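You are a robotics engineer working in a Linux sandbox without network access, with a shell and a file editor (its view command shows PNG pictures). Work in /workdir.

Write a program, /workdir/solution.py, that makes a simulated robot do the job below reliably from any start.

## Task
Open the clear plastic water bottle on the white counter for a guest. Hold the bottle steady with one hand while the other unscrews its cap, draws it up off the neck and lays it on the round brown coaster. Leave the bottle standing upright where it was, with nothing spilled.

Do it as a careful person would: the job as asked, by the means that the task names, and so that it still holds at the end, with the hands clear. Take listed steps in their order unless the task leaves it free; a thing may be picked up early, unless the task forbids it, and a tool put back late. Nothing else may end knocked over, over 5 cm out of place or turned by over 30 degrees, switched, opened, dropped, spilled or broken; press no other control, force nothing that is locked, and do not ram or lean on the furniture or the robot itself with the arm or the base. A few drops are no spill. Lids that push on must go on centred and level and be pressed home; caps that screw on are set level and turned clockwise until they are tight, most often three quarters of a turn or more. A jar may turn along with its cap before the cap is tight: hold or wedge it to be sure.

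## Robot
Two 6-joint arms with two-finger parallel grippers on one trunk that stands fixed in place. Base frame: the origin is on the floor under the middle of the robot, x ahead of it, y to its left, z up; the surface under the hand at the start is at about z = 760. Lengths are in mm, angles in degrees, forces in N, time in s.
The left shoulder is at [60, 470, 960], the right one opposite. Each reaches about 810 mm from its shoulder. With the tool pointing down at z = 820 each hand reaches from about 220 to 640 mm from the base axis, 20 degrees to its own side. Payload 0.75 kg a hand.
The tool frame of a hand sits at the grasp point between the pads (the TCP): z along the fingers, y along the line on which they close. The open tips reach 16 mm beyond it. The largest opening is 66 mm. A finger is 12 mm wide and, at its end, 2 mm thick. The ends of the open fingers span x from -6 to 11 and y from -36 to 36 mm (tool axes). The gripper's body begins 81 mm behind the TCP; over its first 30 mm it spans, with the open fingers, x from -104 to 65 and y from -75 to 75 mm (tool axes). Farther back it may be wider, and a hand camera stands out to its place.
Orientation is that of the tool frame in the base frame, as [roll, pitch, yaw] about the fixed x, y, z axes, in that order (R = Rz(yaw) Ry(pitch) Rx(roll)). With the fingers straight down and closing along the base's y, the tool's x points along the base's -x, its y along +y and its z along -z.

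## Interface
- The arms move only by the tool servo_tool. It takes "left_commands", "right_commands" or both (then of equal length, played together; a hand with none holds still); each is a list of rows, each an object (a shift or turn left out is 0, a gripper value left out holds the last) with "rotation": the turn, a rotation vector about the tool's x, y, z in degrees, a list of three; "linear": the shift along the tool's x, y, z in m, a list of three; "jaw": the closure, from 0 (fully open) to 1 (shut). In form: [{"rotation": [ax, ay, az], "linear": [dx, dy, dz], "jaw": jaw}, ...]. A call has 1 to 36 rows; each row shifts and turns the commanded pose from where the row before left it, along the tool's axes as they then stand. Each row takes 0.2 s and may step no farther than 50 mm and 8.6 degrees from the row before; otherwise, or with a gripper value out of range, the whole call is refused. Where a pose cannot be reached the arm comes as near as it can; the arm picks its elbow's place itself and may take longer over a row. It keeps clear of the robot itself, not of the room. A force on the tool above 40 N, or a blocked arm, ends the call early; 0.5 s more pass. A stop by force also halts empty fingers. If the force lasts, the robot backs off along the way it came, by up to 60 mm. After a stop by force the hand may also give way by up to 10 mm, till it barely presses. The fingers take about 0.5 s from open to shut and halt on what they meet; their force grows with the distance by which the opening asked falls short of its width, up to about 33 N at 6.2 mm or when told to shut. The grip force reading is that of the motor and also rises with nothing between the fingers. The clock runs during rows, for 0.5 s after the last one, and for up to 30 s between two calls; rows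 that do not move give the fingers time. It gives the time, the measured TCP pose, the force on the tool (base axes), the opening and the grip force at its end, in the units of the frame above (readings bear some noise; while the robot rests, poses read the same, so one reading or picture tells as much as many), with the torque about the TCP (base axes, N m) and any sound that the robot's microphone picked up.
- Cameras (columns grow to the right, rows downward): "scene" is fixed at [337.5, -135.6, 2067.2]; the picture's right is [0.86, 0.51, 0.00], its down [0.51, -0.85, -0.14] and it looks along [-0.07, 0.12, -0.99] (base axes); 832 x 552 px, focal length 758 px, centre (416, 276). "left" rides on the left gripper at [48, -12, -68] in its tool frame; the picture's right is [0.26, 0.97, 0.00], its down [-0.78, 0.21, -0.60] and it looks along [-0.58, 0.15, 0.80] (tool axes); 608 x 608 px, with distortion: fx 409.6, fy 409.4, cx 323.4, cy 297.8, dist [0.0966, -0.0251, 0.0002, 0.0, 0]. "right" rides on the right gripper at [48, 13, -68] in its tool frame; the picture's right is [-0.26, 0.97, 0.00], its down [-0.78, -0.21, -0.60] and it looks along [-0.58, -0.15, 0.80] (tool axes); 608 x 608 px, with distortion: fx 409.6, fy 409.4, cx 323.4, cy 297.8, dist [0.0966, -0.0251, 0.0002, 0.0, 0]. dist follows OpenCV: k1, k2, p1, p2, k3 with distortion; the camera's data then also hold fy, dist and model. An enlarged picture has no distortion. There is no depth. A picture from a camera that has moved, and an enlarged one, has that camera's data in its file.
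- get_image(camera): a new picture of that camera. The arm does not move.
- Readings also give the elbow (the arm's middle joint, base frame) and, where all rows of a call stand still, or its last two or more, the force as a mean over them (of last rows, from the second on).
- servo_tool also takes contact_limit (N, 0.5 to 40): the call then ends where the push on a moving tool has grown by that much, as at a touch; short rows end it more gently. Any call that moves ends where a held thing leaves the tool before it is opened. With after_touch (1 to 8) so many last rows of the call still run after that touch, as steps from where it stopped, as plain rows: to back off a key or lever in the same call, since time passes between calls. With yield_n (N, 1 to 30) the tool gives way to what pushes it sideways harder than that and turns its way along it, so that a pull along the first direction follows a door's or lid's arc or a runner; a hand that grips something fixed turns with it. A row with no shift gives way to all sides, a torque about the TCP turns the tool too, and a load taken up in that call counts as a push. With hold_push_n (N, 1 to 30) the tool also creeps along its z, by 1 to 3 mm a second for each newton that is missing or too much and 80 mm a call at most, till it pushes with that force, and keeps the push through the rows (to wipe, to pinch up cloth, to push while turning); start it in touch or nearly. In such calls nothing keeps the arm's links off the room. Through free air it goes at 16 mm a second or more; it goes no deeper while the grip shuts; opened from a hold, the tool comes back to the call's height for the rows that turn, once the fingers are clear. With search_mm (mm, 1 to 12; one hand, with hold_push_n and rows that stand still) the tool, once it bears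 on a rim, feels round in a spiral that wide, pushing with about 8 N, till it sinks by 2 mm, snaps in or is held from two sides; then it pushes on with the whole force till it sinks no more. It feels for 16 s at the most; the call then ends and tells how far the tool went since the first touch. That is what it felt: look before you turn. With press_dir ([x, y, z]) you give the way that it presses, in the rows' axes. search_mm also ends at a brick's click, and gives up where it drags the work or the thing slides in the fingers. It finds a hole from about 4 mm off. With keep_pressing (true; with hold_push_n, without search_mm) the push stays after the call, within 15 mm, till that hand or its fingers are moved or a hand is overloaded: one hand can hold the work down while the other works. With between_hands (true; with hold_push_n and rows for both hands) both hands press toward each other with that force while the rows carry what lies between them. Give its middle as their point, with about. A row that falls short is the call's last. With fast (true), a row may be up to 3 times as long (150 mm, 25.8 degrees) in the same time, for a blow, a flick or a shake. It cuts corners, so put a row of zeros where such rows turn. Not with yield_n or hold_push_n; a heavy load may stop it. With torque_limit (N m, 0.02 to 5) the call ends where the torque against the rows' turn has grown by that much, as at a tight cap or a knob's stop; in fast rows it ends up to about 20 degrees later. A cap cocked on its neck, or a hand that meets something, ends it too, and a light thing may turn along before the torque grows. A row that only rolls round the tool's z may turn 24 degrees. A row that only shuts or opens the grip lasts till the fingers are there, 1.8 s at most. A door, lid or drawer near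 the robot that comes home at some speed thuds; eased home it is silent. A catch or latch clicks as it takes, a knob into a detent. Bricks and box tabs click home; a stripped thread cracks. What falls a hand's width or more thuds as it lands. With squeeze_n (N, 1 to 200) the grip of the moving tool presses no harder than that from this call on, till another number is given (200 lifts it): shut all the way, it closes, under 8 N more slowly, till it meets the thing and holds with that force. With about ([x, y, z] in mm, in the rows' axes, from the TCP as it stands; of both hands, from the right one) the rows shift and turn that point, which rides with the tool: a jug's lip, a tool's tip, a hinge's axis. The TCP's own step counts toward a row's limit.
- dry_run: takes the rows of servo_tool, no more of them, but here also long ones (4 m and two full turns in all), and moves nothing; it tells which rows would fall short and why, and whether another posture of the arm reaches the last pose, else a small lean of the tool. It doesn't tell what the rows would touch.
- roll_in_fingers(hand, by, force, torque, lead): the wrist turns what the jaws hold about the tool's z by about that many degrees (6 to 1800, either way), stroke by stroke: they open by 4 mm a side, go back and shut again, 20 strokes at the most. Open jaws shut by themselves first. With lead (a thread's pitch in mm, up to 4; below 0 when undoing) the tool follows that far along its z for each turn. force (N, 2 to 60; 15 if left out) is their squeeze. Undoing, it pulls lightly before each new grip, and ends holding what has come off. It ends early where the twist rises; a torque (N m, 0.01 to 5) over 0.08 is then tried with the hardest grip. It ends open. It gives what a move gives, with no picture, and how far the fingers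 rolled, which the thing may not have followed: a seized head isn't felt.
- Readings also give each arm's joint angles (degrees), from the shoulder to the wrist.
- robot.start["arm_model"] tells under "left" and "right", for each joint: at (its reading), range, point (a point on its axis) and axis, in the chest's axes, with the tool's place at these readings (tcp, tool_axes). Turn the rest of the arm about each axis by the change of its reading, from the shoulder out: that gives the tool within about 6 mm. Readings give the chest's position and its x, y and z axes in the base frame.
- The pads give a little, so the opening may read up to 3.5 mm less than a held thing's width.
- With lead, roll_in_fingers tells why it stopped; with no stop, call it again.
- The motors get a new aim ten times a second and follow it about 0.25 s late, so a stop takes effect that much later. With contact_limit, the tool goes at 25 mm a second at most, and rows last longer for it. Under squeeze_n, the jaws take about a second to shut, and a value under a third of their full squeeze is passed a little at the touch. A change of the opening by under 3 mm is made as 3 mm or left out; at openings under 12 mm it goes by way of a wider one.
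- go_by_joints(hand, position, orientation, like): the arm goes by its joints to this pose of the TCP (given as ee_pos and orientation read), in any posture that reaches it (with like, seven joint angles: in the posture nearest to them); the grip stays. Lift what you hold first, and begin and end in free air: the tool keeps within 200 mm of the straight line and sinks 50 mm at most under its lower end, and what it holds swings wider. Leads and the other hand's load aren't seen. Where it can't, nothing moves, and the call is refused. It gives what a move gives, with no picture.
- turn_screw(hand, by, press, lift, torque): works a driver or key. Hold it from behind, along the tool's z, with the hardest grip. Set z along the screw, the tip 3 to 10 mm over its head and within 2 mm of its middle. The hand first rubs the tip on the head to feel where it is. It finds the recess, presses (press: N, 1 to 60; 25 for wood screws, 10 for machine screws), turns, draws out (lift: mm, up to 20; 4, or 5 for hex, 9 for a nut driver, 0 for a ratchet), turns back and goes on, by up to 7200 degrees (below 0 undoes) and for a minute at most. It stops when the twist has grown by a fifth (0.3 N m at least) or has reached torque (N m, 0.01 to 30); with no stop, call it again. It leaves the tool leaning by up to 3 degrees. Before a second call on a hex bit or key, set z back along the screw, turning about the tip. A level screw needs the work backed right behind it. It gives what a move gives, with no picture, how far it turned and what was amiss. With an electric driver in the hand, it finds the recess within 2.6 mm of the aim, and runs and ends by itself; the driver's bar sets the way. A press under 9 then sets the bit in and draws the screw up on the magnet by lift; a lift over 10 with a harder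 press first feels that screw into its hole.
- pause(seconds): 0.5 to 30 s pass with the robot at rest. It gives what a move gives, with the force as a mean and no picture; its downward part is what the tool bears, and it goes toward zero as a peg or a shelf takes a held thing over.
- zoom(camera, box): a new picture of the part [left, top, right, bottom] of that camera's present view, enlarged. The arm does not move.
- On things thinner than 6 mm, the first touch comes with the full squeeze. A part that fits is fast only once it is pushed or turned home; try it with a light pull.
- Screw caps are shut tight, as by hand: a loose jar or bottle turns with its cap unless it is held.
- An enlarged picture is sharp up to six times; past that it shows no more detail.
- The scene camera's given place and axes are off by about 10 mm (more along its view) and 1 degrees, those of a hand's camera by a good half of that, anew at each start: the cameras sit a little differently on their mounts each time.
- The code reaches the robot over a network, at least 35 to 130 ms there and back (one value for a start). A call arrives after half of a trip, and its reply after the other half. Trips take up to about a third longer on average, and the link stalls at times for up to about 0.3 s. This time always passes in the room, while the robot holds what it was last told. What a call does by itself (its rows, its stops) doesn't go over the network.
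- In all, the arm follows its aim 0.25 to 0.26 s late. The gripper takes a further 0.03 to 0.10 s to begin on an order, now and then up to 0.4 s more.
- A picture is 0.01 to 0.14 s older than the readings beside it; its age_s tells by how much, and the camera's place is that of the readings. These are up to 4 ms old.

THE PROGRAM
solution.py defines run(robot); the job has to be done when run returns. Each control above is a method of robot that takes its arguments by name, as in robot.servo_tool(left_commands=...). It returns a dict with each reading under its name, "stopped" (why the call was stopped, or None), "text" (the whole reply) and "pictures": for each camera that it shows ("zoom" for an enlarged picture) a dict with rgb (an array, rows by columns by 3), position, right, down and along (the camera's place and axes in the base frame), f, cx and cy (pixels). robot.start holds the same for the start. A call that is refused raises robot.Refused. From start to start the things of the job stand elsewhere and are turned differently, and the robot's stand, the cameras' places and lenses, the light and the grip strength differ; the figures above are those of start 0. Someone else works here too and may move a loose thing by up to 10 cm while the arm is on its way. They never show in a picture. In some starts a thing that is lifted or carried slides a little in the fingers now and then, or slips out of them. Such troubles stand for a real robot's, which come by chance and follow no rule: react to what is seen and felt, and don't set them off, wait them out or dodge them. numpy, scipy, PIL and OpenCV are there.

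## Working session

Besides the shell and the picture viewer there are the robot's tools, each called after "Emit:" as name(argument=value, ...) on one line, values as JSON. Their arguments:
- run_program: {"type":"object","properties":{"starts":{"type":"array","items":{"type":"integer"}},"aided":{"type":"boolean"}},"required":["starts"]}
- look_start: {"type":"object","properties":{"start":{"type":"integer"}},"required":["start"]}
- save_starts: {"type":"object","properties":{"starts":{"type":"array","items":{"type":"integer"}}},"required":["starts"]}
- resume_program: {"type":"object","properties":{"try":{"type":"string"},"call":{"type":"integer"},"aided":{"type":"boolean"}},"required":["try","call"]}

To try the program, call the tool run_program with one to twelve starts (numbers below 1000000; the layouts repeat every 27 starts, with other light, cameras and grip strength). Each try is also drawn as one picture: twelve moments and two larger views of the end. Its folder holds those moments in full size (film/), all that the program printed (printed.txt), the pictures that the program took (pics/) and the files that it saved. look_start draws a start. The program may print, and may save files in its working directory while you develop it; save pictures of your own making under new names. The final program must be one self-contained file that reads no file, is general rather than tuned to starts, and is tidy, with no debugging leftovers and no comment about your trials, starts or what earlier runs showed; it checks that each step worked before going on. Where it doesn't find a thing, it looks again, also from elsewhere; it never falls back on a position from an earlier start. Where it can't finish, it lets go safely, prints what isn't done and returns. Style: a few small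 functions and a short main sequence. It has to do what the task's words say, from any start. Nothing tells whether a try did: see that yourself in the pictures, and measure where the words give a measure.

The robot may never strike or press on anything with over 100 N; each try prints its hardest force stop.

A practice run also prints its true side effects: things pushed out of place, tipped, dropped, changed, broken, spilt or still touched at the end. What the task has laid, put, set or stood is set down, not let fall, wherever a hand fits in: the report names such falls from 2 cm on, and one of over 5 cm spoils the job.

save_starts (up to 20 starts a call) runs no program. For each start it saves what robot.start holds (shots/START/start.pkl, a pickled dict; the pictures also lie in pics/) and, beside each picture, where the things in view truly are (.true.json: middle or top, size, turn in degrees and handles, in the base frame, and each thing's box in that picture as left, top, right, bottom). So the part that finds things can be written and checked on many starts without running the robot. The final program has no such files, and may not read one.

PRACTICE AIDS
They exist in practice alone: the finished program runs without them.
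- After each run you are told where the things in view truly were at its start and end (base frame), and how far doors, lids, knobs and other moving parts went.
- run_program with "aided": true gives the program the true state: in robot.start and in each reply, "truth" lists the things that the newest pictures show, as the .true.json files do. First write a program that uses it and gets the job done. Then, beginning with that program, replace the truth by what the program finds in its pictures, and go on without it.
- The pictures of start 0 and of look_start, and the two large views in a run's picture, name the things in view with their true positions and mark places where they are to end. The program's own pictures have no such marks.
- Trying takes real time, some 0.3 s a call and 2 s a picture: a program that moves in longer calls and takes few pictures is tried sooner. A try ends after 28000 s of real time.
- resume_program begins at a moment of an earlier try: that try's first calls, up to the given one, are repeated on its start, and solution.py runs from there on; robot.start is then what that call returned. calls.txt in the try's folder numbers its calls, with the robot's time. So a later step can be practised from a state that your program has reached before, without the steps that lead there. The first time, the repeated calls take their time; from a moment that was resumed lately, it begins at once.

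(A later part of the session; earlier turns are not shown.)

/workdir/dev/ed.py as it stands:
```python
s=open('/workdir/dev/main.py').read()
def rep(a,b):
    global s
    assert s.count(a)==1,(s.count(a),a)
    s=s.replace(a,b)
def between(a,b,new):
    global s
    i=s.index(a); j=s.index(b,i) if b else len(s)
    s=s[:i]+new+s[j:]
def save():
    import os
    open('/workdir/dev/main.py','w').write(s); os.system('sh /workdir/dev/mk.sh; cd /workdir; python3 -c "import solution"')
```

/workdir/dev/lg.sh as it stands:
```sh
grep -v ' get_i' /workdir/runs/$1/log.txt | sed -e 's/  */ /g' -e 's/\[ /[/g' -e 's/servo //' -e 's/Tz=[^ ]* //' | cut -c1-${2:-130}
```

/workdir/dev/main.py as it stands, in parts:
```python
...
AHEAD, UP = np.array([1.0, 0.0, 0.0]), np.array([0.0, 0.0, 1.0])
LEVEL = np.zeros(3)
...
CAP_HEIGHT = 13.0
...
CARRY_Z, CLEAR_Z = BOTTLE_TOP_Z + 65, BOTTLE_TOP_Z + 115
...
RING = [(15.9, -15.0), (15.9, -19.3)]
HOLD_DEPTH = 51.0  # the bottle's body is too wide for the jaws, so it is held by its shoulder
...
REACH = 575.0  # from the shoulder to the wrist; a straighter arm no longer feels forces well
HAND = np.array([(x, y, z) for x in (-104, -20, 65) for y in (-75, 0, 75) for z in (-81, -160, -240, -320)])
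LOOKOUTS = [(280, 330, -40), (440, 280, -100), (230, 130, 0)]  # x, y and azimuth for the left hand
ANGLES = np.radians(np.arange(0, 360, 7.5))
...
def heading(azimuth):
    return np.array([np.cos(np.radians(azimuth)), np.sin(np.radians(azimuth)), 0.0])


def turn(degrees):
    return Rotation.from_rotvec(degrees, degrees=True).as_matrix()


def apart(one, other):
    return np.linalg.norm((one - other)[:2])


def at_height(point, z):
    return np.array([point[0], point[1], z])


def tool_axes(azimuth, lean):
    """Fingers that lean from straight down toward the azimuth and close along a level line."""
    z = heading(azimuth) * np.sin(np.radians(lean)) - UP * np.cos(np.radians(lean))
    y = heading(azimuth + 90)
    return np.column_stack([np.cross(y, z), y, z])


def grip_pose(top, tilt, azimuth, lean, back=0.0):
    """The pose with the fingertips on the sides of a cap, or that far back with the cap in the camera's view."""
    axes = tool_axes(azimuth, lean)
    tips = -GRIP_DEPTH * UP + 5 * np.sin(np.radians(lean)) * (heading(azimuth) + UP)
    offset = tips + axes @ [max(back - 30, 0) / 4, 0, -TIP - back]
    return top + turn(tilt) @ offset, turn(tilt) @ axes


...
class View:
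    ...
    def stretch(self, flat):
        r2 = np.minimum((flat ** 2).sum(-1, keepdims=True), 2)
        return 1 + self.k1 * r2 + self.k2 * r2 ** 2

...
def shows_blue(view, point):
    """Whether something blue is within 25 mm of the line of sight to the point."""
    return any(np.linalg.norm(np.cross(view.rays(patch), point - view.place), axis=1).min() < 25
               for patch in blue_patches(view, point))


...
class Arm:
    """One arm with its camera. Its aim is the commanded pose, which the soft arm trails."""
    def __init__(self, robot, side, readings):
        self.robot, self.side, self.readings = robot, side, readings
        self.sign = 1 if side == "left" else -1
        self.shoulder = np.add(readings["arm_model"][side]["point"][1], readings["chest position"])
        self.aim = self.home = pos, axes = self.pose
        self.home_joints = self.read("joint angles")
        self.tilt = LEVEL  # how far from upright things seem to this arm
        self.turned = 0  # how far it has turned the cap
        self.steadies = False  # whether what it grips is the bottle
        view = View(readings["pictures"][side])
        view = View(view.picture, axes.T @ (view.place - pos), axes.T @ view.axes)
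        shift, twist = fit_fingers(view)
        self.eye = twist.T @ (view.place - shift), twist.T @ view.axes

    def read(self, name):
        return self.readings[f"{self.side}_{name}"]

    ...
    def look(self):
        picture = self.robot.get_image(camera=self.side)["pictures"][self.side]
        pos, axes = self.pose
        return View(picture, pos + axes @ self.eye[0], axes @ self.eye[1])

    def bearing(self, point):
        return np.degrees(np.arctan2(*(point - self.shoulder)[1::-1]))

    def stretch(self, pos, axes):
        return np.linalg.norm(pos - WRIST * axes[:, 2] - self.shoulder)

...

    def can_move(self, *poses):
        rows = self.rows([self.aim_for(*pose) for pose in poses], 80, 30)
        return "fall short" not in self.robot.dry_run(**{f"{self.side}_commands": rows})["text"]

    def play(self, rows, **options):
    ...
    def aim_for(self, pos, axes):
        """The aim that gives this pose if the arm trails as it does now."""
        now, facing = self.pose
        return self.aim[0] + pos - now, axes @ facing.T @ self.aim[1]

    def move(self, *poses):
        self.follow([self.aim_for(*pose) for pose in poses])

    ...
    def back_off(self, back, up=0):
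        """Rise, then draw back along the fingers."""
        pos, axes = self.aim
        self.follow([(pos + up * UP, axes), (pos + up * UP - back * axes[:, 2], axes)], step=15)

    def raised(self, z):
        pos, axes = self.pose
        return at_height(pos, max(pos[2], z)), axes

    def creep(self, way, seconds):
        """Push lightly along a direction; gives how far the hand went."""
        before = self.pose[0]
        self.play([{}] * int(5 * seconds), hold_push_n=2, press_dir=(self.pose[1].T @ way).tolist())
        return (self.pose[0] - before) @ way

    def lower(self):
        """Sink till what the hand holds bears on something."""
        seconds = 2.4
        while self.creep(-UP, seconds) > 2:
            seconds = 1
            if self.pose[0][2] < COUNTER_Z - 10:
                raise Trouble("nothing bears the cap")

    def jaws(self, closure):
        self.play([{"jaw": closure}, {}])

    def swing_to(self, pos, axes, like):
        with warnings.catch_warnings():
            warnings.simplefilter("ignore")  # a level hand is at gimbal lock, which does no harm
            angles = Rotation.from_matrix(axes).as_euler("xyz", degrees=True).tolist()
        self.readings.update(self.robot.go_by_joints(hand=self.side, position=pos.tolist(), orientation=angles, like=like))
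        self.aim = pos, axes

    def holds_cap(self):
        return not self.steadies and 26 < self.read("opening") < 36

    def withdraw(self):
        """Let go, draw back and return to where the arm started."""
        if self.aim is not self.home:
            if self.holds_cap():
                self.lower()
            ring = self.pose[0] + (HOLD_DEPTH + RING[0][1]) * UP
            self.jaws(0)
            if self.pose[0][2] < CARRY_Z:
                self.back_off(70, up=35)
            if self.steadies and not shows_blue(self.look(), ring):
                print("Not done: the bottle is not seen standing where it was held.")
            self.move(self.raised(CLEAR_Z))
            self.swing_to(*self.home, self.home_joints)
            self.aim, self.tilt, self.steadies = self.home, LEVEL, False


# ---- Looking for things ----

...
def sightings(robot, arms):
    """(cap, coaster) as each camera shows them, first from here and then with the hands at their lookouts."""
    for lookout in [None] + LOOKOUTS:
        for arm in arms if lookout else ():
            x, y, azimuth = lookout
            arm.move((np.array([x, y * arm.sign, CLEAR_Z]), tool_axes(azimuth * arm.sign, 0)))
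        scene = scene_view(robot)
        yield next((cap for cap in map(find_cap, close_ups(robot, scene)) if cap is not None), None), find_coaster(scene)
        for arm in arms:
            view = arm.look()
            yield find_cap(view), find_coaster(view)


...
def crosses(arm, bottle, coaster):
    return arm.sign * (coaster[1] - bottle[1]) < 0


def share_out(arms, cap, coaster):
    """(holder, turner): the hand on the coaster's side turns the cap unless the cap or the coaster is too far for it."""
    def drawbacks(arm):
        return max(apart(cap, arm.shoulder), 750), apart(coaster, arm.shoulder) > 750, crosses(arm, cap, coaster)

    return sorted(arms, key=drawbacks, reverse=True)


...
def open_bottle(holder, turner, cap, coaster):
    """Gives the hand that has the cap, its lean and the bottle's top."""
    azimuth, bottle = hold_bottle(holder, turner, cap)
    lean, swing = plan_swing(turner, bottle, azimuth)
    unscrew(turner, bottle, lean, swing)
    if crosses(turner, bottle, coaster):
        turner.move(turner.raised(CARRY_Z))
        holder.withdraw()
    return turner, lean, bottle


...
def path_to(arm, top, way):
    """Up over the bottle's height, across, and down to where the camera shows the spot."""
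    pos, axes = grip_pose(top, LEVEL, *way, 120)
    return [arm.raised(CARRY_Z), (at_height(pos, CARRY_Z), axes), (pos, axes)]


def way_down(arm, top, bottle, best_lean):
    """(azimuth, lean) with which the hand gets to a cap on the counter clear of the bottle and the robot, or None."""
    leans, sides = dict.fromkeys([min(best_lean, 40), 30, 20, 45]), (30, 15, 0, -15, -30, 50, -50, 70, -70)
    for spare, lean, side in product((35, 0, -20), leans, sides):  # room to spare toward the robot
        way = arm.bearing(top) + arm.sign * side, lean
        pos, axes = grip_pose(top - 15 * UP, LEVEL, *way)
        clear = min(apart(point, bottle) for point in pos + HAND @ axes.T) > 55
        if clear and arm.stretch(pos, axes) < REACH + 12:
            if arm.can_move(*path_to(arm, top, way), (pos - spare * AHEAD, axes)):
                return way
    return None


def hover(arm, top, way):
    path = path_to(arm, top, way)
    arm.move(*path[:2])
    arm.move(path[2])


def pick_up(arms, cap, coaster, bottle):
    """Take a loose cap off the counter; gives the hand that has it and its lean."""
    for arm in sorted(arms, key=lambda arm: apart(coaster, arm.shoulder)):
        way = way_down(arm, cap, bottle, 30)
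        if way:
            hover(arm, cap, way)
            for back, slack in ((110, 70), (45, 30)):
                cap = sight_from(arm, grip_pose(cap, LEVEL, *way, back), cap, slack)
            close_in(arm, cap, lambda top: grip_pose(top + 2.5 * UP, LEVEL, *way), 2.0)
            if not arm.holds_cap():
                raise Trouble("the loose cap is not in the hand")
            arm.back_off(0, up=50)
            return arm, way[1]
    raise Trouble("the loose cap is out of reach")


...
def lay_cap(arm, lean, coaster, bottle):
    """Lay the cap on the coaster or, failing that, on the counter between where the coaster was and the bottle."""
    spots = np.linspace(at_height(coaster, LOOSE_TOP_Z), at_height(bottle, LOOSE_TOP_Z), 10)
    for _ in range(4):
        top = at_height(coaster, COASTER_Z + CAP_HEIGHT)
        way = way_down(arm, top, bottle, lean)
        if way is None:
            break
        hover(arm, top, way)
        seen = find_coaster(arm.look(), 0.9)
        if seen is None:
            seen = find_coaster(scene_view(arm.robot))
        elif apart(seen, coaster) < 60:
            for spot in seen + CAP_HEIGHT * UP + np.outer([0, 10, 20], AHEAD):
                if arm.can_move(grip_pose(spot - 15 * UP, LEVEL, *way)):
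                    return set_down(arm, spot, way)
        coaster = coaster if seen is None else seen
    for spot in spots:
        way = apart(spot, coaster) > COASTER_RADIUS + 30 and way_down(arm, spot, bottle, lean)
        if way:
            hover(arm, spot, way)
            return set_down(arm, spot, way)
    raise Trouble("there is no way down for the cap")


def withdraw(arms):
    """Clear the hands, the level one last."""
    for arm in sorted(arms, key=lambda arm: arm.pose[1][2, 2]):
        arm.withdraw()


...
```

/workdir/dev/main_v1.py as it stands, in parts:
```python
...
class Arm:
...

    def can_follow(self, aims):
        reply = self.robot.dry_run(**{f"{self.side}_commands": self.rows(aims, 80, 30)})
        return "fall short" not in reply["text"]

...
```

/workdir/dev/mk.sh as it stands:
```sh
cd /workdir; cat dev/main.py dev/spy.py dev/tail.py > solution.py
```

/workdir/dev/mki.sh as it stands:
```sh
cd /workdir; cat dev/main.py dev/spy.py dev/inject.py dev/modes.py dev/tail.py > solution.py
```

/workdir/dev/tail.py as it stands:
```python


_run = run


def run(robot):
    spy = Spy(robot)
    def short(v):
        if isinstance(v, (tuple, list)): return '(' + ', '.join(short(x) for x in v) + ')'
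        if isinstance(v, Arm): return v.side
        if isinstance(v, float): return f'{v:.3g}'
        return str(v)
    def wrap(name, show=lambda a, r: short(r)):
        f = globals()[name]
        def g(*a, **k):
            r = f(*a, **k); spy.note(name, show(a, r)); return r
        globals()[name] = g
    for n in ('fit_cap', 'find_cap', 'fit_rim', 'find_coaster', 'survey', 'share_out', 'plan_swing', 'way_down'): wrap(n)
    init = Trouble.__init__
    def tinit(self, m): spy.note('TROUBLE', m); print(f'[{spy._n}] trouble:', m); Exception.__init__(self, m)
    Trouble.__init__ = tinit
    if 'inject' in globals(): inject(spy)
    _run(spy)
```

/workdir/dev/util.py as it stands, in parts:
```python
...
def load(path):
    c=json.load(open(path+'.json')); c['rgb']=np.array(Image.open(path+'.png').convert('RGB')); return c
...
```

View /workdir/runs/020_start831/film.png

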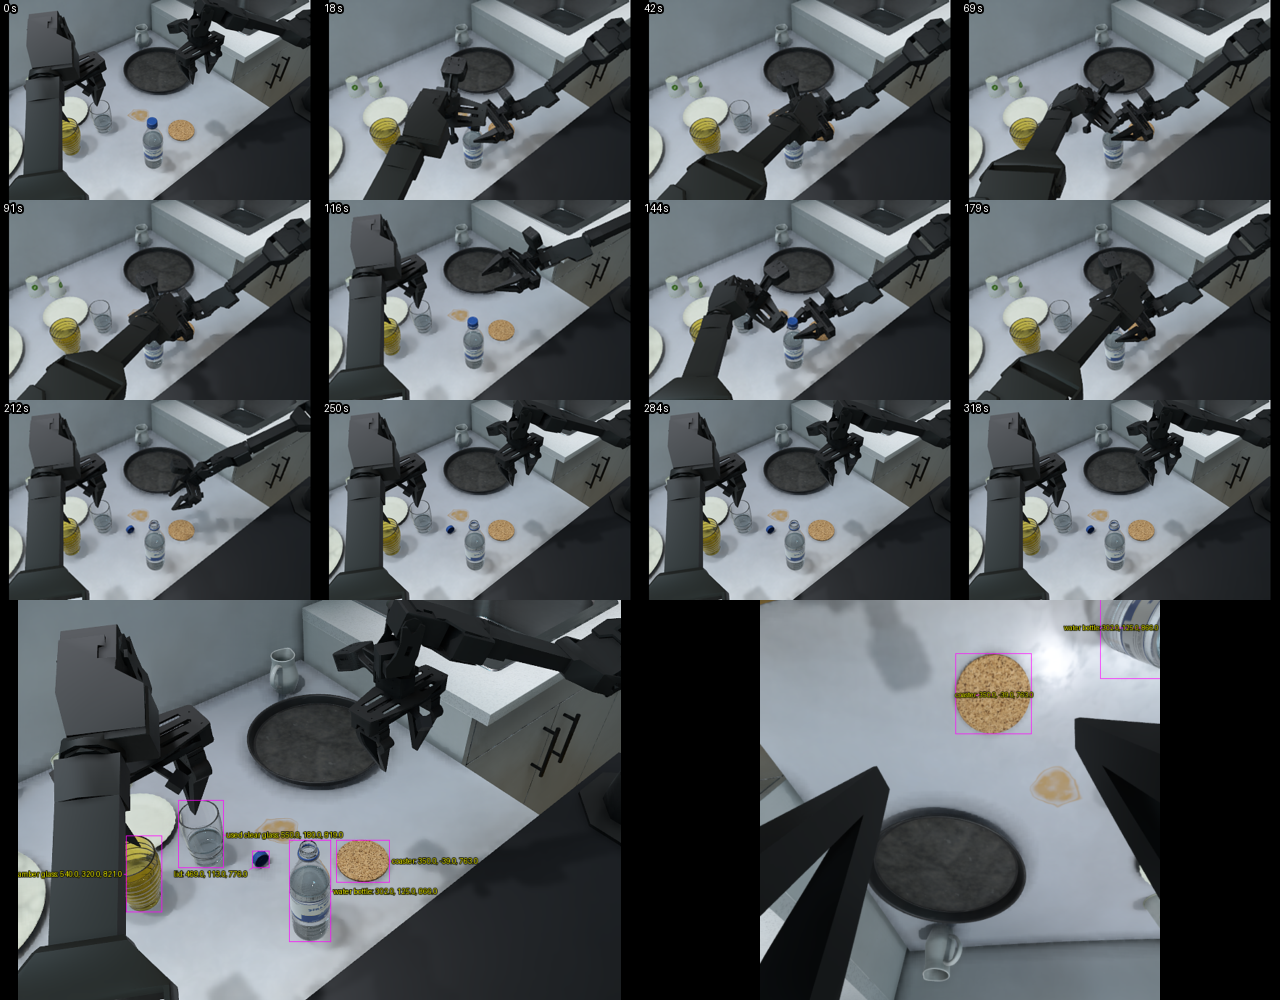

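```bash
cd /workdir && grep dry_r runs/020_start824/log.txt | sed -E 's/\| w .* t[0-9]+ //' | cut -c1-330 | sed -n '1,14p;40,44p;90,94p;140,160p'; sh dev/lg.sh 020_start832 170 | tail -n 12; grep plan_sw runs/020_start824/log.txt
```

```text
89 dry_r rx12  right hand would fall short: row 11, 12 (row 11: the arm would meet the robot's body; short by 11.0 mm and 0.0 degrees; no clear posture reaches the last pose from here)
90 dry_r rx13  right hand would fall short: row 12, 13 (row 12: the arm would meet the robot's body; short by 13.0 mm and 0.0 degrees; no clear posture reaches the last pose from here)
91 dry_r rx13  right hand would fall short: row 12, 13 (row 12: the arm would meet the robot's body; short by 14.0 mm and 0.0 degrees; no clear posture reaches the last pose from here)
92 dry_r rx13  right hand would fall short: row 12, 13 (row 12: the arm would meet the robot's body; short by 16.0 mm and 0.0 degrees; no clear posture reaches the last pose from here)
93 dry_r rx13  right hand would fall short: row 12, 13 (row 12: the arm would meet the robot's body; short by 17.0 mm and 0.0 degrees; no clear posture reaches the last pose from here)
94 dry_r rx12  right hand would fall short: row 11, 12 (row 11: the arm would meet the robot's body; short by 10.0 mm and 0.0 degrees; no clear posture reaches the last pose from here)
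95 dry_r rx13  right hand would fall short: row 12, 13 (row 12: the arm would meet the robot's body; short by 19.0 mm and 0.0 degrees; no clear posture reaches the last pose from here)
96 dry_r rx11  right hand would fall short: row 10, 11 (row 10: the arm would meet the robot's body; short by 9.0 mm and 0.0 degrees; no clear posture reaches the last pose from here)
97 dry_r rx13  right hand would fall short: row 12, 13 (row 12: the arm would meet the robot's body; short by 20.0 mm and 0.0 degrees; no clear posture reaches the last pose from here)
98 dry_r rx12  right hand would fall short: row 12 (row 12: the arm would meet the robot's body; short by 61.0 mm and 0.0 degrees; no clear posture reaches the last pose from here)
99 dry_r rx12  right hand would fall short: row 11, 12 (row 11: the arm would meet the robot's body; short by 4.0 mm and 0.0 degrees; no clear posture reaches the last pose from here)
100 dry_r rx13  right hand would fall short: row 12, 13 (row 12: the arm would meet the robot's body; short by 4.0 mm and 0.0 degrees; no clear posture reaches the last pose from here)
101 dry_r rx13  right hand would fall short: row 12, 13 (row 12: the arm would meet the robot's body; short by 5.0 mm and 0.0 degrees; no clear posture reaches the last pose from here)
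102 dry_r rx13  right hand would fall short: row 12, 13 (row 12: the arm can't take that pose from this posture; short by 27.0 mm and 0.0 degrees; no clear posture reaches the last pose from here)
128 dry_r rx13  right hand would fall short: row 12, 13 (row 12: the arm would meet the robot's body; short by 17.0 mm and 0.0 degrees; no clear posture reaches the last pose from here)
129 dry_r rx13  right hand would fall short: row 12, 13 (row 12: joint 6 at its end (1 is at the shoulder); short by 24.0 mm and 0.0 degrees; no clear posture reaches the last pose from here)
130 dry_r rx12  right hand would fall short: row 11, 12 (row 11: the arm would meet the robot's body; short by 12.0 mm and 0.0 degrees; no clear posture reaches the last pose from here)
131 dry_r rx13  right hand would fall short: row 12, 13 (row 12: the arm would meet the robot's body; short by 18.0 mm and 0.0 degrees; no clear posture reaches the last pose from here)
132 dry_r rx11  right hand would fall short: row 10, 11 (row 10: the arm would meet the robot's body; short by 12.0 mm and 0.0 degrees; no clear posture reaches the last pose from here)
178 dry_r rx12  right hand would fall short: row 11, 12 (row 11: the arm would meet the robot's body; short by 7.0 mm and 0.0 degrees; no clear posture reaches the last pose from here)
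179 dry_r rx11  right hand would fall short: row 11 (row 11: the arm would meet the robot's body; short by 71.0 mm and 0.0 degrees; no clear posture reaches the last pose from here)
180 dry_r rx11  right hand would fall short: row 11 (row 11: the arm would meet the robot's body; short by 70.0 mm and 0.0 degrees; no clear posture reaches the last pose from here)
181 dry_r rx11  right hand would fall short: row 11 (row 11: the arm would meet the robot's body; short by 70.0 mm and 0.0 degrees; no clear posture reaches the last pose from here)
182 dry_r rx11  right hand would fall short: row 11 (row 11: the arm would meet the robot's body; short by 70.0 mm and 0.0 degrees; no clear posture reaches the last pose from here)
228 dry_r rx12  right hand would fall short: row 11, 12 (row 11: the arm would meet the robot's body; short by 26.0 mm and 0.0 degrees; no clear posture reaches the last pose from here)
229 dry_r rx11  right hand would fall short: row 10, 11 (row 10: the arm would meet the robot's body; short by 16.0 mm and 0.0 degrees; no clear posture reaches the last pose from here)
230 dry_r rx12  right hand would fall short: row 11, 12 (row 11: the arm would meet the robot's body; short by 24.0 mm and 0.0 degrees; no clear posture reaches the last pose from here)
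231 dry_r rx11  right hand would fall short: row 10, 11 (row 10: the arm would meet the robot's body; short by 16.0 mm and 0.0 degrees; no clear posture reaches the last pose from here)
232 dry_r rx11  right hand would fall short: row 10, 11 (row 10: the arm would meet the robot's body; short by 17.0 mm and 0.0 degrees; no clear posture reaches the last pose from here)
233 dry_r rx11  right hand would fall short: row 10, 11 (row 10: the arm would meet the robot's body; short by 15.0 mm and 0.0 degrees; no clear posture reaches the last pose from here)
234 dry_r rx11  right hand would fall short: row 10, 11 (row 10: the arm would meet the robot's body; short by 15.0 mm and 0.0 degrees; no clear posture reaches the last pose from here)
235 dry_r rx12  right hand would fall short: row 11, 12 (row 11: the arm would meet the robot's body; short by 16.0 mm and 0.0 degrees; no clear posture reaches the last pose from here)
236 dry_r rx12  right hand would fall short: row 11, 12 (row 11: joint 6 at its end (1 is at the shoulder); short by 33.0 mm and 0.0 degrees; no clear posture reaches the last pose from here)
237 dry_r rx12  right hand would fall short: row 11, 12 (row 11: the arm would meet the robot's body; short by 12.0 mm and 0.0 degrees; no clear posture reaches the last pose from here)
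238 dry_r rx11  right hand would fall short: row 10, 11 (row 10: the arm would meet the robot's body; short by 13.0 mm and 0.0 degrees; no clear posture reaches the last pose from here)
239 dry_r rx12  right hand would fall short: row 11, 12 (row 11: the arm would meet the robot's body; short by 13.0 mm and 0.0 degrees; no clear posture reaches the last pose from here; it does with the tool turned by [0.0, 10.0, 11.0] degrees about the base axes)
240 dry_r rx10  right hand would fall short: row 9, 10 (row 9: the arm would meet the robot's body; short by 12.0 mm and 0.0 degrees; no clear posture reaches the last pose from here)
241 dry_r rx11  every row is in reach
262 dry_r rx9  every row is in reach
275 dry_r rx11  right hand would fall short: row 11 (row 11: the arm would meet the robot's body; short by 22.0 mm and 0.0 degrees; no clear posture reaches the last pose from here; it does with the tool turned by [-3.0, 15.0, 0.0] degrees about the base axes)
276 dry_r rx11  right hand would fall short: row 11 (row 11: the arm would meet the robot's body; short by 23.0 mm and 0.0 degrees; no clear posture reaches the last pose from here; it does with the tool turned by [-7.0, 13.0, 0.0] degrees about the base axes)
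277 dry_r rx11  right hand would fall short: row 11 (row 11: the arm would meet the robot's body; short by 20.0 mm and 0.0 degrees; no clear posture reaches the last pose from here; it does with the tool turned by [-10.0, 11.0, 0.0] degrees about the base axes)
278 dry_r rx11  every row is in reach
282 dry_r rx2  every row is in reach
94 lx5 hold_push_n=2 t=126 p=[381. 74.4 1030.1] F=[1 0 5] o=30.5 g=32.6 (r z1072.7 w65.9) | w [390 71 866] y-63 t0 | l [390 76 1021] y-94 t2 
95 lx5 hold_push_n=2 t=128 p=[381. 74.2 1024.2] F=[0 -2 6] o=30.5 g=32.5 (r z1072.5 w65.9) | w [390 71 866] y-63 t0 | l [391 75 1015] y-95 t1 
96 lx5 hold_push_n=2 t=129 p=[381.2 74.1 1016.5] F=[0 -1 6] o=30.5 g=33.2 (r z1072.3 w65.9) | w [390 71 866] y-63 t0 | l [391 75 1008] y-95 t1 
97 lx5 hold_push_n=2 t=131 p=[381.1 74. 1008. ] F=[0 -1 6] o=30.5 g=33.2 (r z1072.1 w65.9) | w [390 71 866] y-63 t0 | l [391 75 999] y-95 t1 
98 lx5 hold_push_n=2 t=132 p=[380.8 74.5 1003.6] F=[0 -1 6] o=30.5 g=32.9 (r z1072.0 w65.9) | w [390 71 866] y-63 t0 | l [390 75 995] y-95 t1 
99 lx5 hold_push_n=2 t=134 p=[380.8 74.4 997.9] F=[0 -2 6] o=30.5 g=33.1 (r z1072.0 w65.9) | w [390 71 866] y-63 t0 | l [390 75 989] y-95 t1 
100 lx5 hold_push_n=2 t=136 p=[380.9 74.1 992.8] F=[1 -2 6] o=30.5 g=32.4 (r z1071.9 w65.9) | w [390 71 866] y-63 t0 | l [390 75 984] y-95 t1 
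101 lx5 hold_push_n=2 t=137 p=[381.3 74. 991. ] F=[1 -2 8] o=30.5 g=32.9 (r z1071.9 w65.9) | w [390 71 867] y-63 t0 | l [391 75 983] y-95 t1 
102 lx2 jaw=0.00 t=138 p=[382.6 74.3 991.2] F=[1 -1 9] o=65.9 g=0.0 (r z1071.8 w65.9) | w [389 62 868] y-63 t5 heard: thud
103 lx8 t=140 p=[345.5 84.2 1060.3] F=[2 -2 -8] o=65.9 g=0.1 (r z1071.7 w65.9) | w [390 71 866] y-63 t0 
104 lx2 t=142 p=[344.7 83.3 1092.1] F=[3 0 -7] o=65.9 g=0.0 (r z1071.7 w65.9) | w [390 71 866] y-63 t0 
105 go_by left t=143 p=[397.4 284.9 1066.2] F=[15 -9 4] o=65.9 g=0.2 | w [390 71 866] y-63 t0 | l [469 476 766] y39 t180 
   # plan_swing (50, [39.6 49.6 59.6 69.6 79.6])
   # plan_swing (60, [40.3 50.3 60.3 70.3 80.3])
   # plan_swing (60, [34.7 47.2 59.7 72.2 84.7])
```

```bash
cd /workdir && cat > dev/callpic.py <<'EOF'
import re,glob,cv2,sys,numpy as np
ims=[]
for a in sys.argv[1:]:
    run,c=a.split(':'); run='/workdir/runs/'+run
    L=open(run+'/log.txt').read().split('\n')
    pics=[p for p in sorted(glob.glob(run+'/pics/*.png')) if '/000_' not in p]
    calls=[l.split()[0] for l in L if re.match(r'\d+ (get_i|zoom)',l)]
    if c=='h':
        i=max(i for i,l in enumerate(L) if re.match(r'\d+ get_i left',l)); c=L[i].split()[0]
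    p=dict(zip(calls,pics))[c]; print(p); ims.append(cv2.resize(cv2.imread(p),(500,500)))
cv2.imwrite('/tmp/a.png',np.hstack(ims))
EOF
grep -n -A4 '^67 servo' runs/020_start831/log.txt | cut -c1-150; python3 dev/callpic.py 020_start831:69 020_start834:h 020_start829:h
```

```text
114:67 servo rx2 jaw=0.00 (l z1041.5 w30.5) t=100 p=[300.8 127.7 930.3] F=[ 0 -1  2] Tz=0.05 o=65.8 g=0.2 | w [309 125 866] y-127 t0 | l [ 309  126 10
115-68 servo rx8 (l z1042.4 w30.5) t=102 p=[288.3  60.3 946.3] F=[ 6 14 -9] Tz=-0.23 o=65.8 g=0.0 | w [309 125 866] y-127 t0 | l [ 309  126 1030] y178
116-69 get_i right | w [309 125 866] y-127 t0 | l [ 309  126 1030] y178 t0 
117-70 servo rx6 (l z1043.1 w30.5) t=104 p=[ 289.2   62.  1088.7] F=[ 0  0 -9] Tz=0.17 o=65.8 g=0.1 | w [309 125 866] y-127 t0 | l [ 309  126 1031] y1
118-   # REFUSED go_by_joints it found no way there; nothing moved
/workdir/runs/020_start831/pics/086_right.png
/workdir/runs/020_start834/pics/104_left.png
/workdir/runs/020_start829/pics/123_left.png
```

View /tmp/a.png

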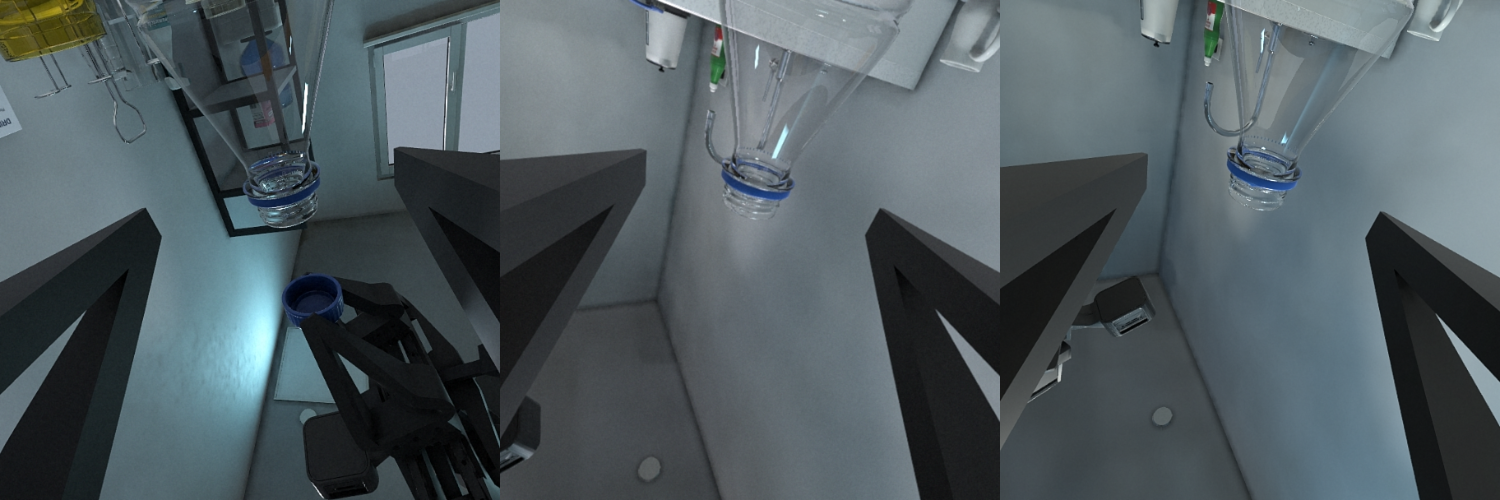

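```bash
cd /workdir && cat > /tmp/p.py <<'EOF'
exec(open('/workdir/dev/ed.py').read())
rep('''        self.aim = self.home = pos, axes = self.pose
''','''        self.aim = self.rest = self.home = pos, axes = self.pose
        self.lookouts = [(np.array([x, y * self.sign, CLEAR_Z]), tool_axes(a * self.sign, 0)) for x, y, a in LOOKOUTS]
''')
rep('''    def can_move(self, *poses):
        rows = self.rows([self.aim_for(*pose) for pose in poses], 80, 30)
        return "fall short" not in self.robot.dry_run(**{f"{self.side}_commands": rows})["text"]
''','''    def can_follow(self, aims):
        return "fall short" not in self.robot.dry_run(**{f"{self.side}_commands": self.rows(aims, 80, 30)})["text"]
''')
rep('''        return (self.pose[0] - before) @ way
''','''        gone = (self.pose[0] - before) @ way
        self.aim = self.aim[0] + gone * way, self.aim[1]
        return gone
''')
between('''    def withdraw(self):''','''# ---- Looking for things''','''    def withdraw(self, rest):
        """Let go, draw back and go to a resting pose."""
        if self.aim is self.rest:
            return
        if self.holds_cap():
            self.lower()
        ring = self.pose[0] + (HOLD_DEPTH + RING[0][1]) * UP
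        self.jaws(0)
        if self.pose[0][2] < CARRY_Z:
            self.back_off(70, up=35)
        if self.steadies and not shows_blue(self.look(), ring):
            print("Not done: the bottle is not seen standing where it was held.")
        self.tilt, self.steadies = LEVEL, False
        self.move(self.raised(CLEAR_Z))
        with suppress(self.robot.Refused):  # with its way barred the hand is still clear
            self.swing_to(*rest, self.home_joints)
        self.rest = self.aim


''')
rep('''    for lookout in [None] + LOOKOUTS:
        for arm in arms if lookout else ():
            x, y, azimuth = lookout
            arm.move((np.array([x, y * arm.sign, CLEAR_Z]), tool_axes(azimuth * arm.sign, 0)))
''','''    for poses in [(), *zip(*(arm.lookouts for arm in arms))]:
        for arm, pose in zip(arms, poses):
            arm.move(pose)
''')
rep('''    """(holder, turner): the hand on the coaster's side turns the cap unless the cap or the coaster is too far for it."""
    def drawbacks(arm):
        return max(apart(cap, arm.shoulder), 750), apart(coaster, arm.shoulder) > 750, crosses(arm, cap, coaster)
''','''    """(holder, turner): the hand on the coaster's side turns the cap unless it can't get to the cap or the coaster."""
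    def drawbacks(arm):
        barred = not any(ways(arm, coaster + CAP_HEIGHT * UP, cap, 40))
        return max(apart(cap, arm.shoulder), 750), barred, crosses(arm, cap, coaster)
''')
rep("        holder.withdraw()\n","        holder.withdraw(holder.lookouts[0])\n")
between("def way_down(","def hover(",'''def ways(arm, top, bottle, best_lean):
    """Each (azimuth, lean) with which the hand reaches a cap on the counter and keeps clear of the bottle."""
    for lean, side in product(dict.fromkeys([min(best_lean, 40), 30, 20, 45]), (30, 15, 0, -15, -30, 50, -50, 70, -70)):
        way = arm.bearing(top) + arm.sign * side, lean
        pos, axes = grip_pose(top, LEVEL, *way)
        if arm.stretch(pos, axes) < REACH + 10 and min(apart(point, bottle) for point in pos + HAND @ axes.T) > 55:
            yield way


def way_down(arm, top, bottle, best_lean):
    """The first of these ways that keeps clear of the robot, with room to spare if there is any, or None."""
    for spare, way in product((35, 0, -20), ways(arm, top, bottle, best_lean)):
        if arm.can_follow([*path_to(arm, top, way), grip_pose(top - spare * AHEAD, LEVEL, *way)]):
            return way
    return None


''')
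rep('''    for arm in sorted(arms, key=lambda arm: apart(coaster, arm.shoulder)):
        way = way_down(arm, cap, bottle, 30)
''','''    for arm, other in sorted([arms, arms[::-1]], key=lambda pair: apart(coaster, pair[0].shoulder)):
        other.move(other.lookouts[0])
        way = way_down(arm, cap, bottle, 30)
''')
rep("if arm.can_move(grip_pose(spot - 15 * UP, LEVEL, *way)):","if arm.can_follow([arm.aim_for(*grip_pose(spot - 15 * UP, LEVEL, *way))]):")
rep("        arm.withdraw()\n","        arm.withdraw(arm.home)\n")
save()
EOF
python3 /tmp/p.py; cat > /tmp/t.py <<'EOF'
exec(open('/workdir/dev/main.py').read())
import pickle,json,glob
for s in range(27):
    st=pickle.load(open(f'/workdir/shots/{s}/start.pkl','rb')); T={}
    for j in glob.glob(f'/workdir/shots/{s}/pics/*.true.json'):
        d=json.load(open(j)); d=d if isinstance(d,list) else d.get('things',d)
        for t in d: T[t['name']]=np.array(t.get('centre',[0,0,0]))
    arms=[Arm(None,k,st) for k in('left','right')]
    cap=at_height(T['water bottle'],976); co=at_height(T['coaster'],766)
    rng=np.random.default_rng(0); L=0
    for _ in range(30):
        e=np.append(rng.normal(0,15,2),0); L+=share_out(arms,cap+e+np.append(rng.normal(0,8,2),0),co+e)[1].side=='left'
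    print(s,share_out(arms,cap,co)[1].side,[len(list(ways(a,co+13*UP,cap,40))) for a in arms],L,end=' | ')
EOF
python3 /tmp/t.py
```

```text
0 right [0, 36] 0 | 1 right [18, 27] 0 | 2 right [0, 36] 0 | 3 right [0, 35] 0 | 4 right [0, 18] 0 | 5 right [0, 31] 0 | 6 right [0, 28] 0 | 7 right [0, 23] 0 | 8 right [0, 36] 0 | 9 right [0, 36] 0 | 10 right [0, 36] 0 | 11 right [0, 36] 0 | 12 right [1, 24] 0 | 13 right [17, 36] 0 | 14 right [0, 36] 0 | 15 right [0, 36] 0 | 16 right [0, 36] 0 | 17 right [4, 5] 1 | 18 right [7, 30] 0 | 19 right [0, 36] 0 | 20 right [0, 36] 0 | 21 right [12, 36] 0 | 22 right [9, 36] 0 | 23 right [1, 36] 0 | 24 right [0, 36] 0 | 25 right [0, 28] 0 | 26 right [0, 36] 0 | 
```

```bash
cd /workdir && cat > /tmp/p.py <<'EOF'
exec(open('/workdir/dev/ed.py').read())
between("def ways(","def way_down(",'''def ways(arm, top, bottle, best_lean):
    """Each (azimuth, lean) with which the hand may reach a cap on the counter clear of the bottle, the best first."""
    strain = {}
    for lean, side in product((min(best_lean, 40), 30, 20, 45), (30, 15, 0, -15, -30, 50, -50, 70, -70)):
        way = arm.bearing(top) + arm.sign * side, lean
        pos, axes = grip_pose(top, LEVEL, *way)
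        if min(apart(point, bottle) for point in pos + HAND @ axes.T) > 55:
            strain[way] = max(arm.stretch(pos, axes) - REACH, 10)
    return sorted((way for way in strain if strain[way] < 45), key=strain.get)


''')
rep("barred = not any(ways(arm, coaster + CAP_HEIGHT * UP, cap, 40))","barred = not ways(arm, coaster + CAP_HEIGHT * UP, cap, 40)")
rep('''            for spot in seen + CAP_HEIGHT * UP + np.outer([0, 10, 20], AHEAD):
''','''            inward = heading(azimuth_of(EASY_REACH * [1, arm.sign] - seen[:2]))
            for spot in seen + CAP_HEIGHT * UP + np.outer([0, 12, 24], inward):
''')
rep("        return np.degrees(np.arctan2(*(point - self.shoulder)[1::-1]))\n","        return azimuth_of(point - self.shoulder)\n")
rep('''def turn(degrees):''','''def azimuth_of(vector):
    return np.degrees(np.arctan2(vector[1], vector[0]))


def turn(degrees):''')
rep('''LOOKOUTS = [''','''EASY_REACH = np.array([420.0, 200.0])  # the middle of where the left hand can work on the counter
LOOKOUTS = [''')
save()
EOF
python3 /tmp/p.py; python3 /tmp/t.py; cat > dev/modes.py <<'EOF'
MODES = {(340, 103): ("L", 0), (311, 126): ("L", 0), (466, -2): ("L", 0), (393, -6): ("B", 200.8), (438, -63): ("C", 1), (490, -88): ("B", 90.7)}
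EOF
sh dev/mki.sh; python3 -c "import solution"
```

```text
0 right [2, 36] 0 | 1 right [18, 27] 0 | 2 right [0, 36] 0 | 3 right [0, 35] 0 | 4 right [0, 23] 0 | 5 right [1, 31] 0 | 6 right [2, 28] 0 | 7 right [0, 23] 0 | 8 right [0, 36] 0 | 9 right [0, 36] 0 | 10 right [0, 36] 0 | 11 right [0, 36] 0 | 12 right [3, 24] 0 | 13 right [21, 36] 0 | 14 right [0, 36] 0 | 15 right [1, 36] 0 | 16 right [0, 36] 0 | 17 right [4, 8] 0 | 18 right [12, 30] 0 | 19 right [0, 36] 0 | 20 right [2, 36] 0 | 21 right [12, 36] 0 | 22 right [14, 36] 0 | 23 right [5, 36] 0 | 24 right [0, 36] 0 | 25 right [0, 28] 0 | 26 right [4, 36] 0 | 
```

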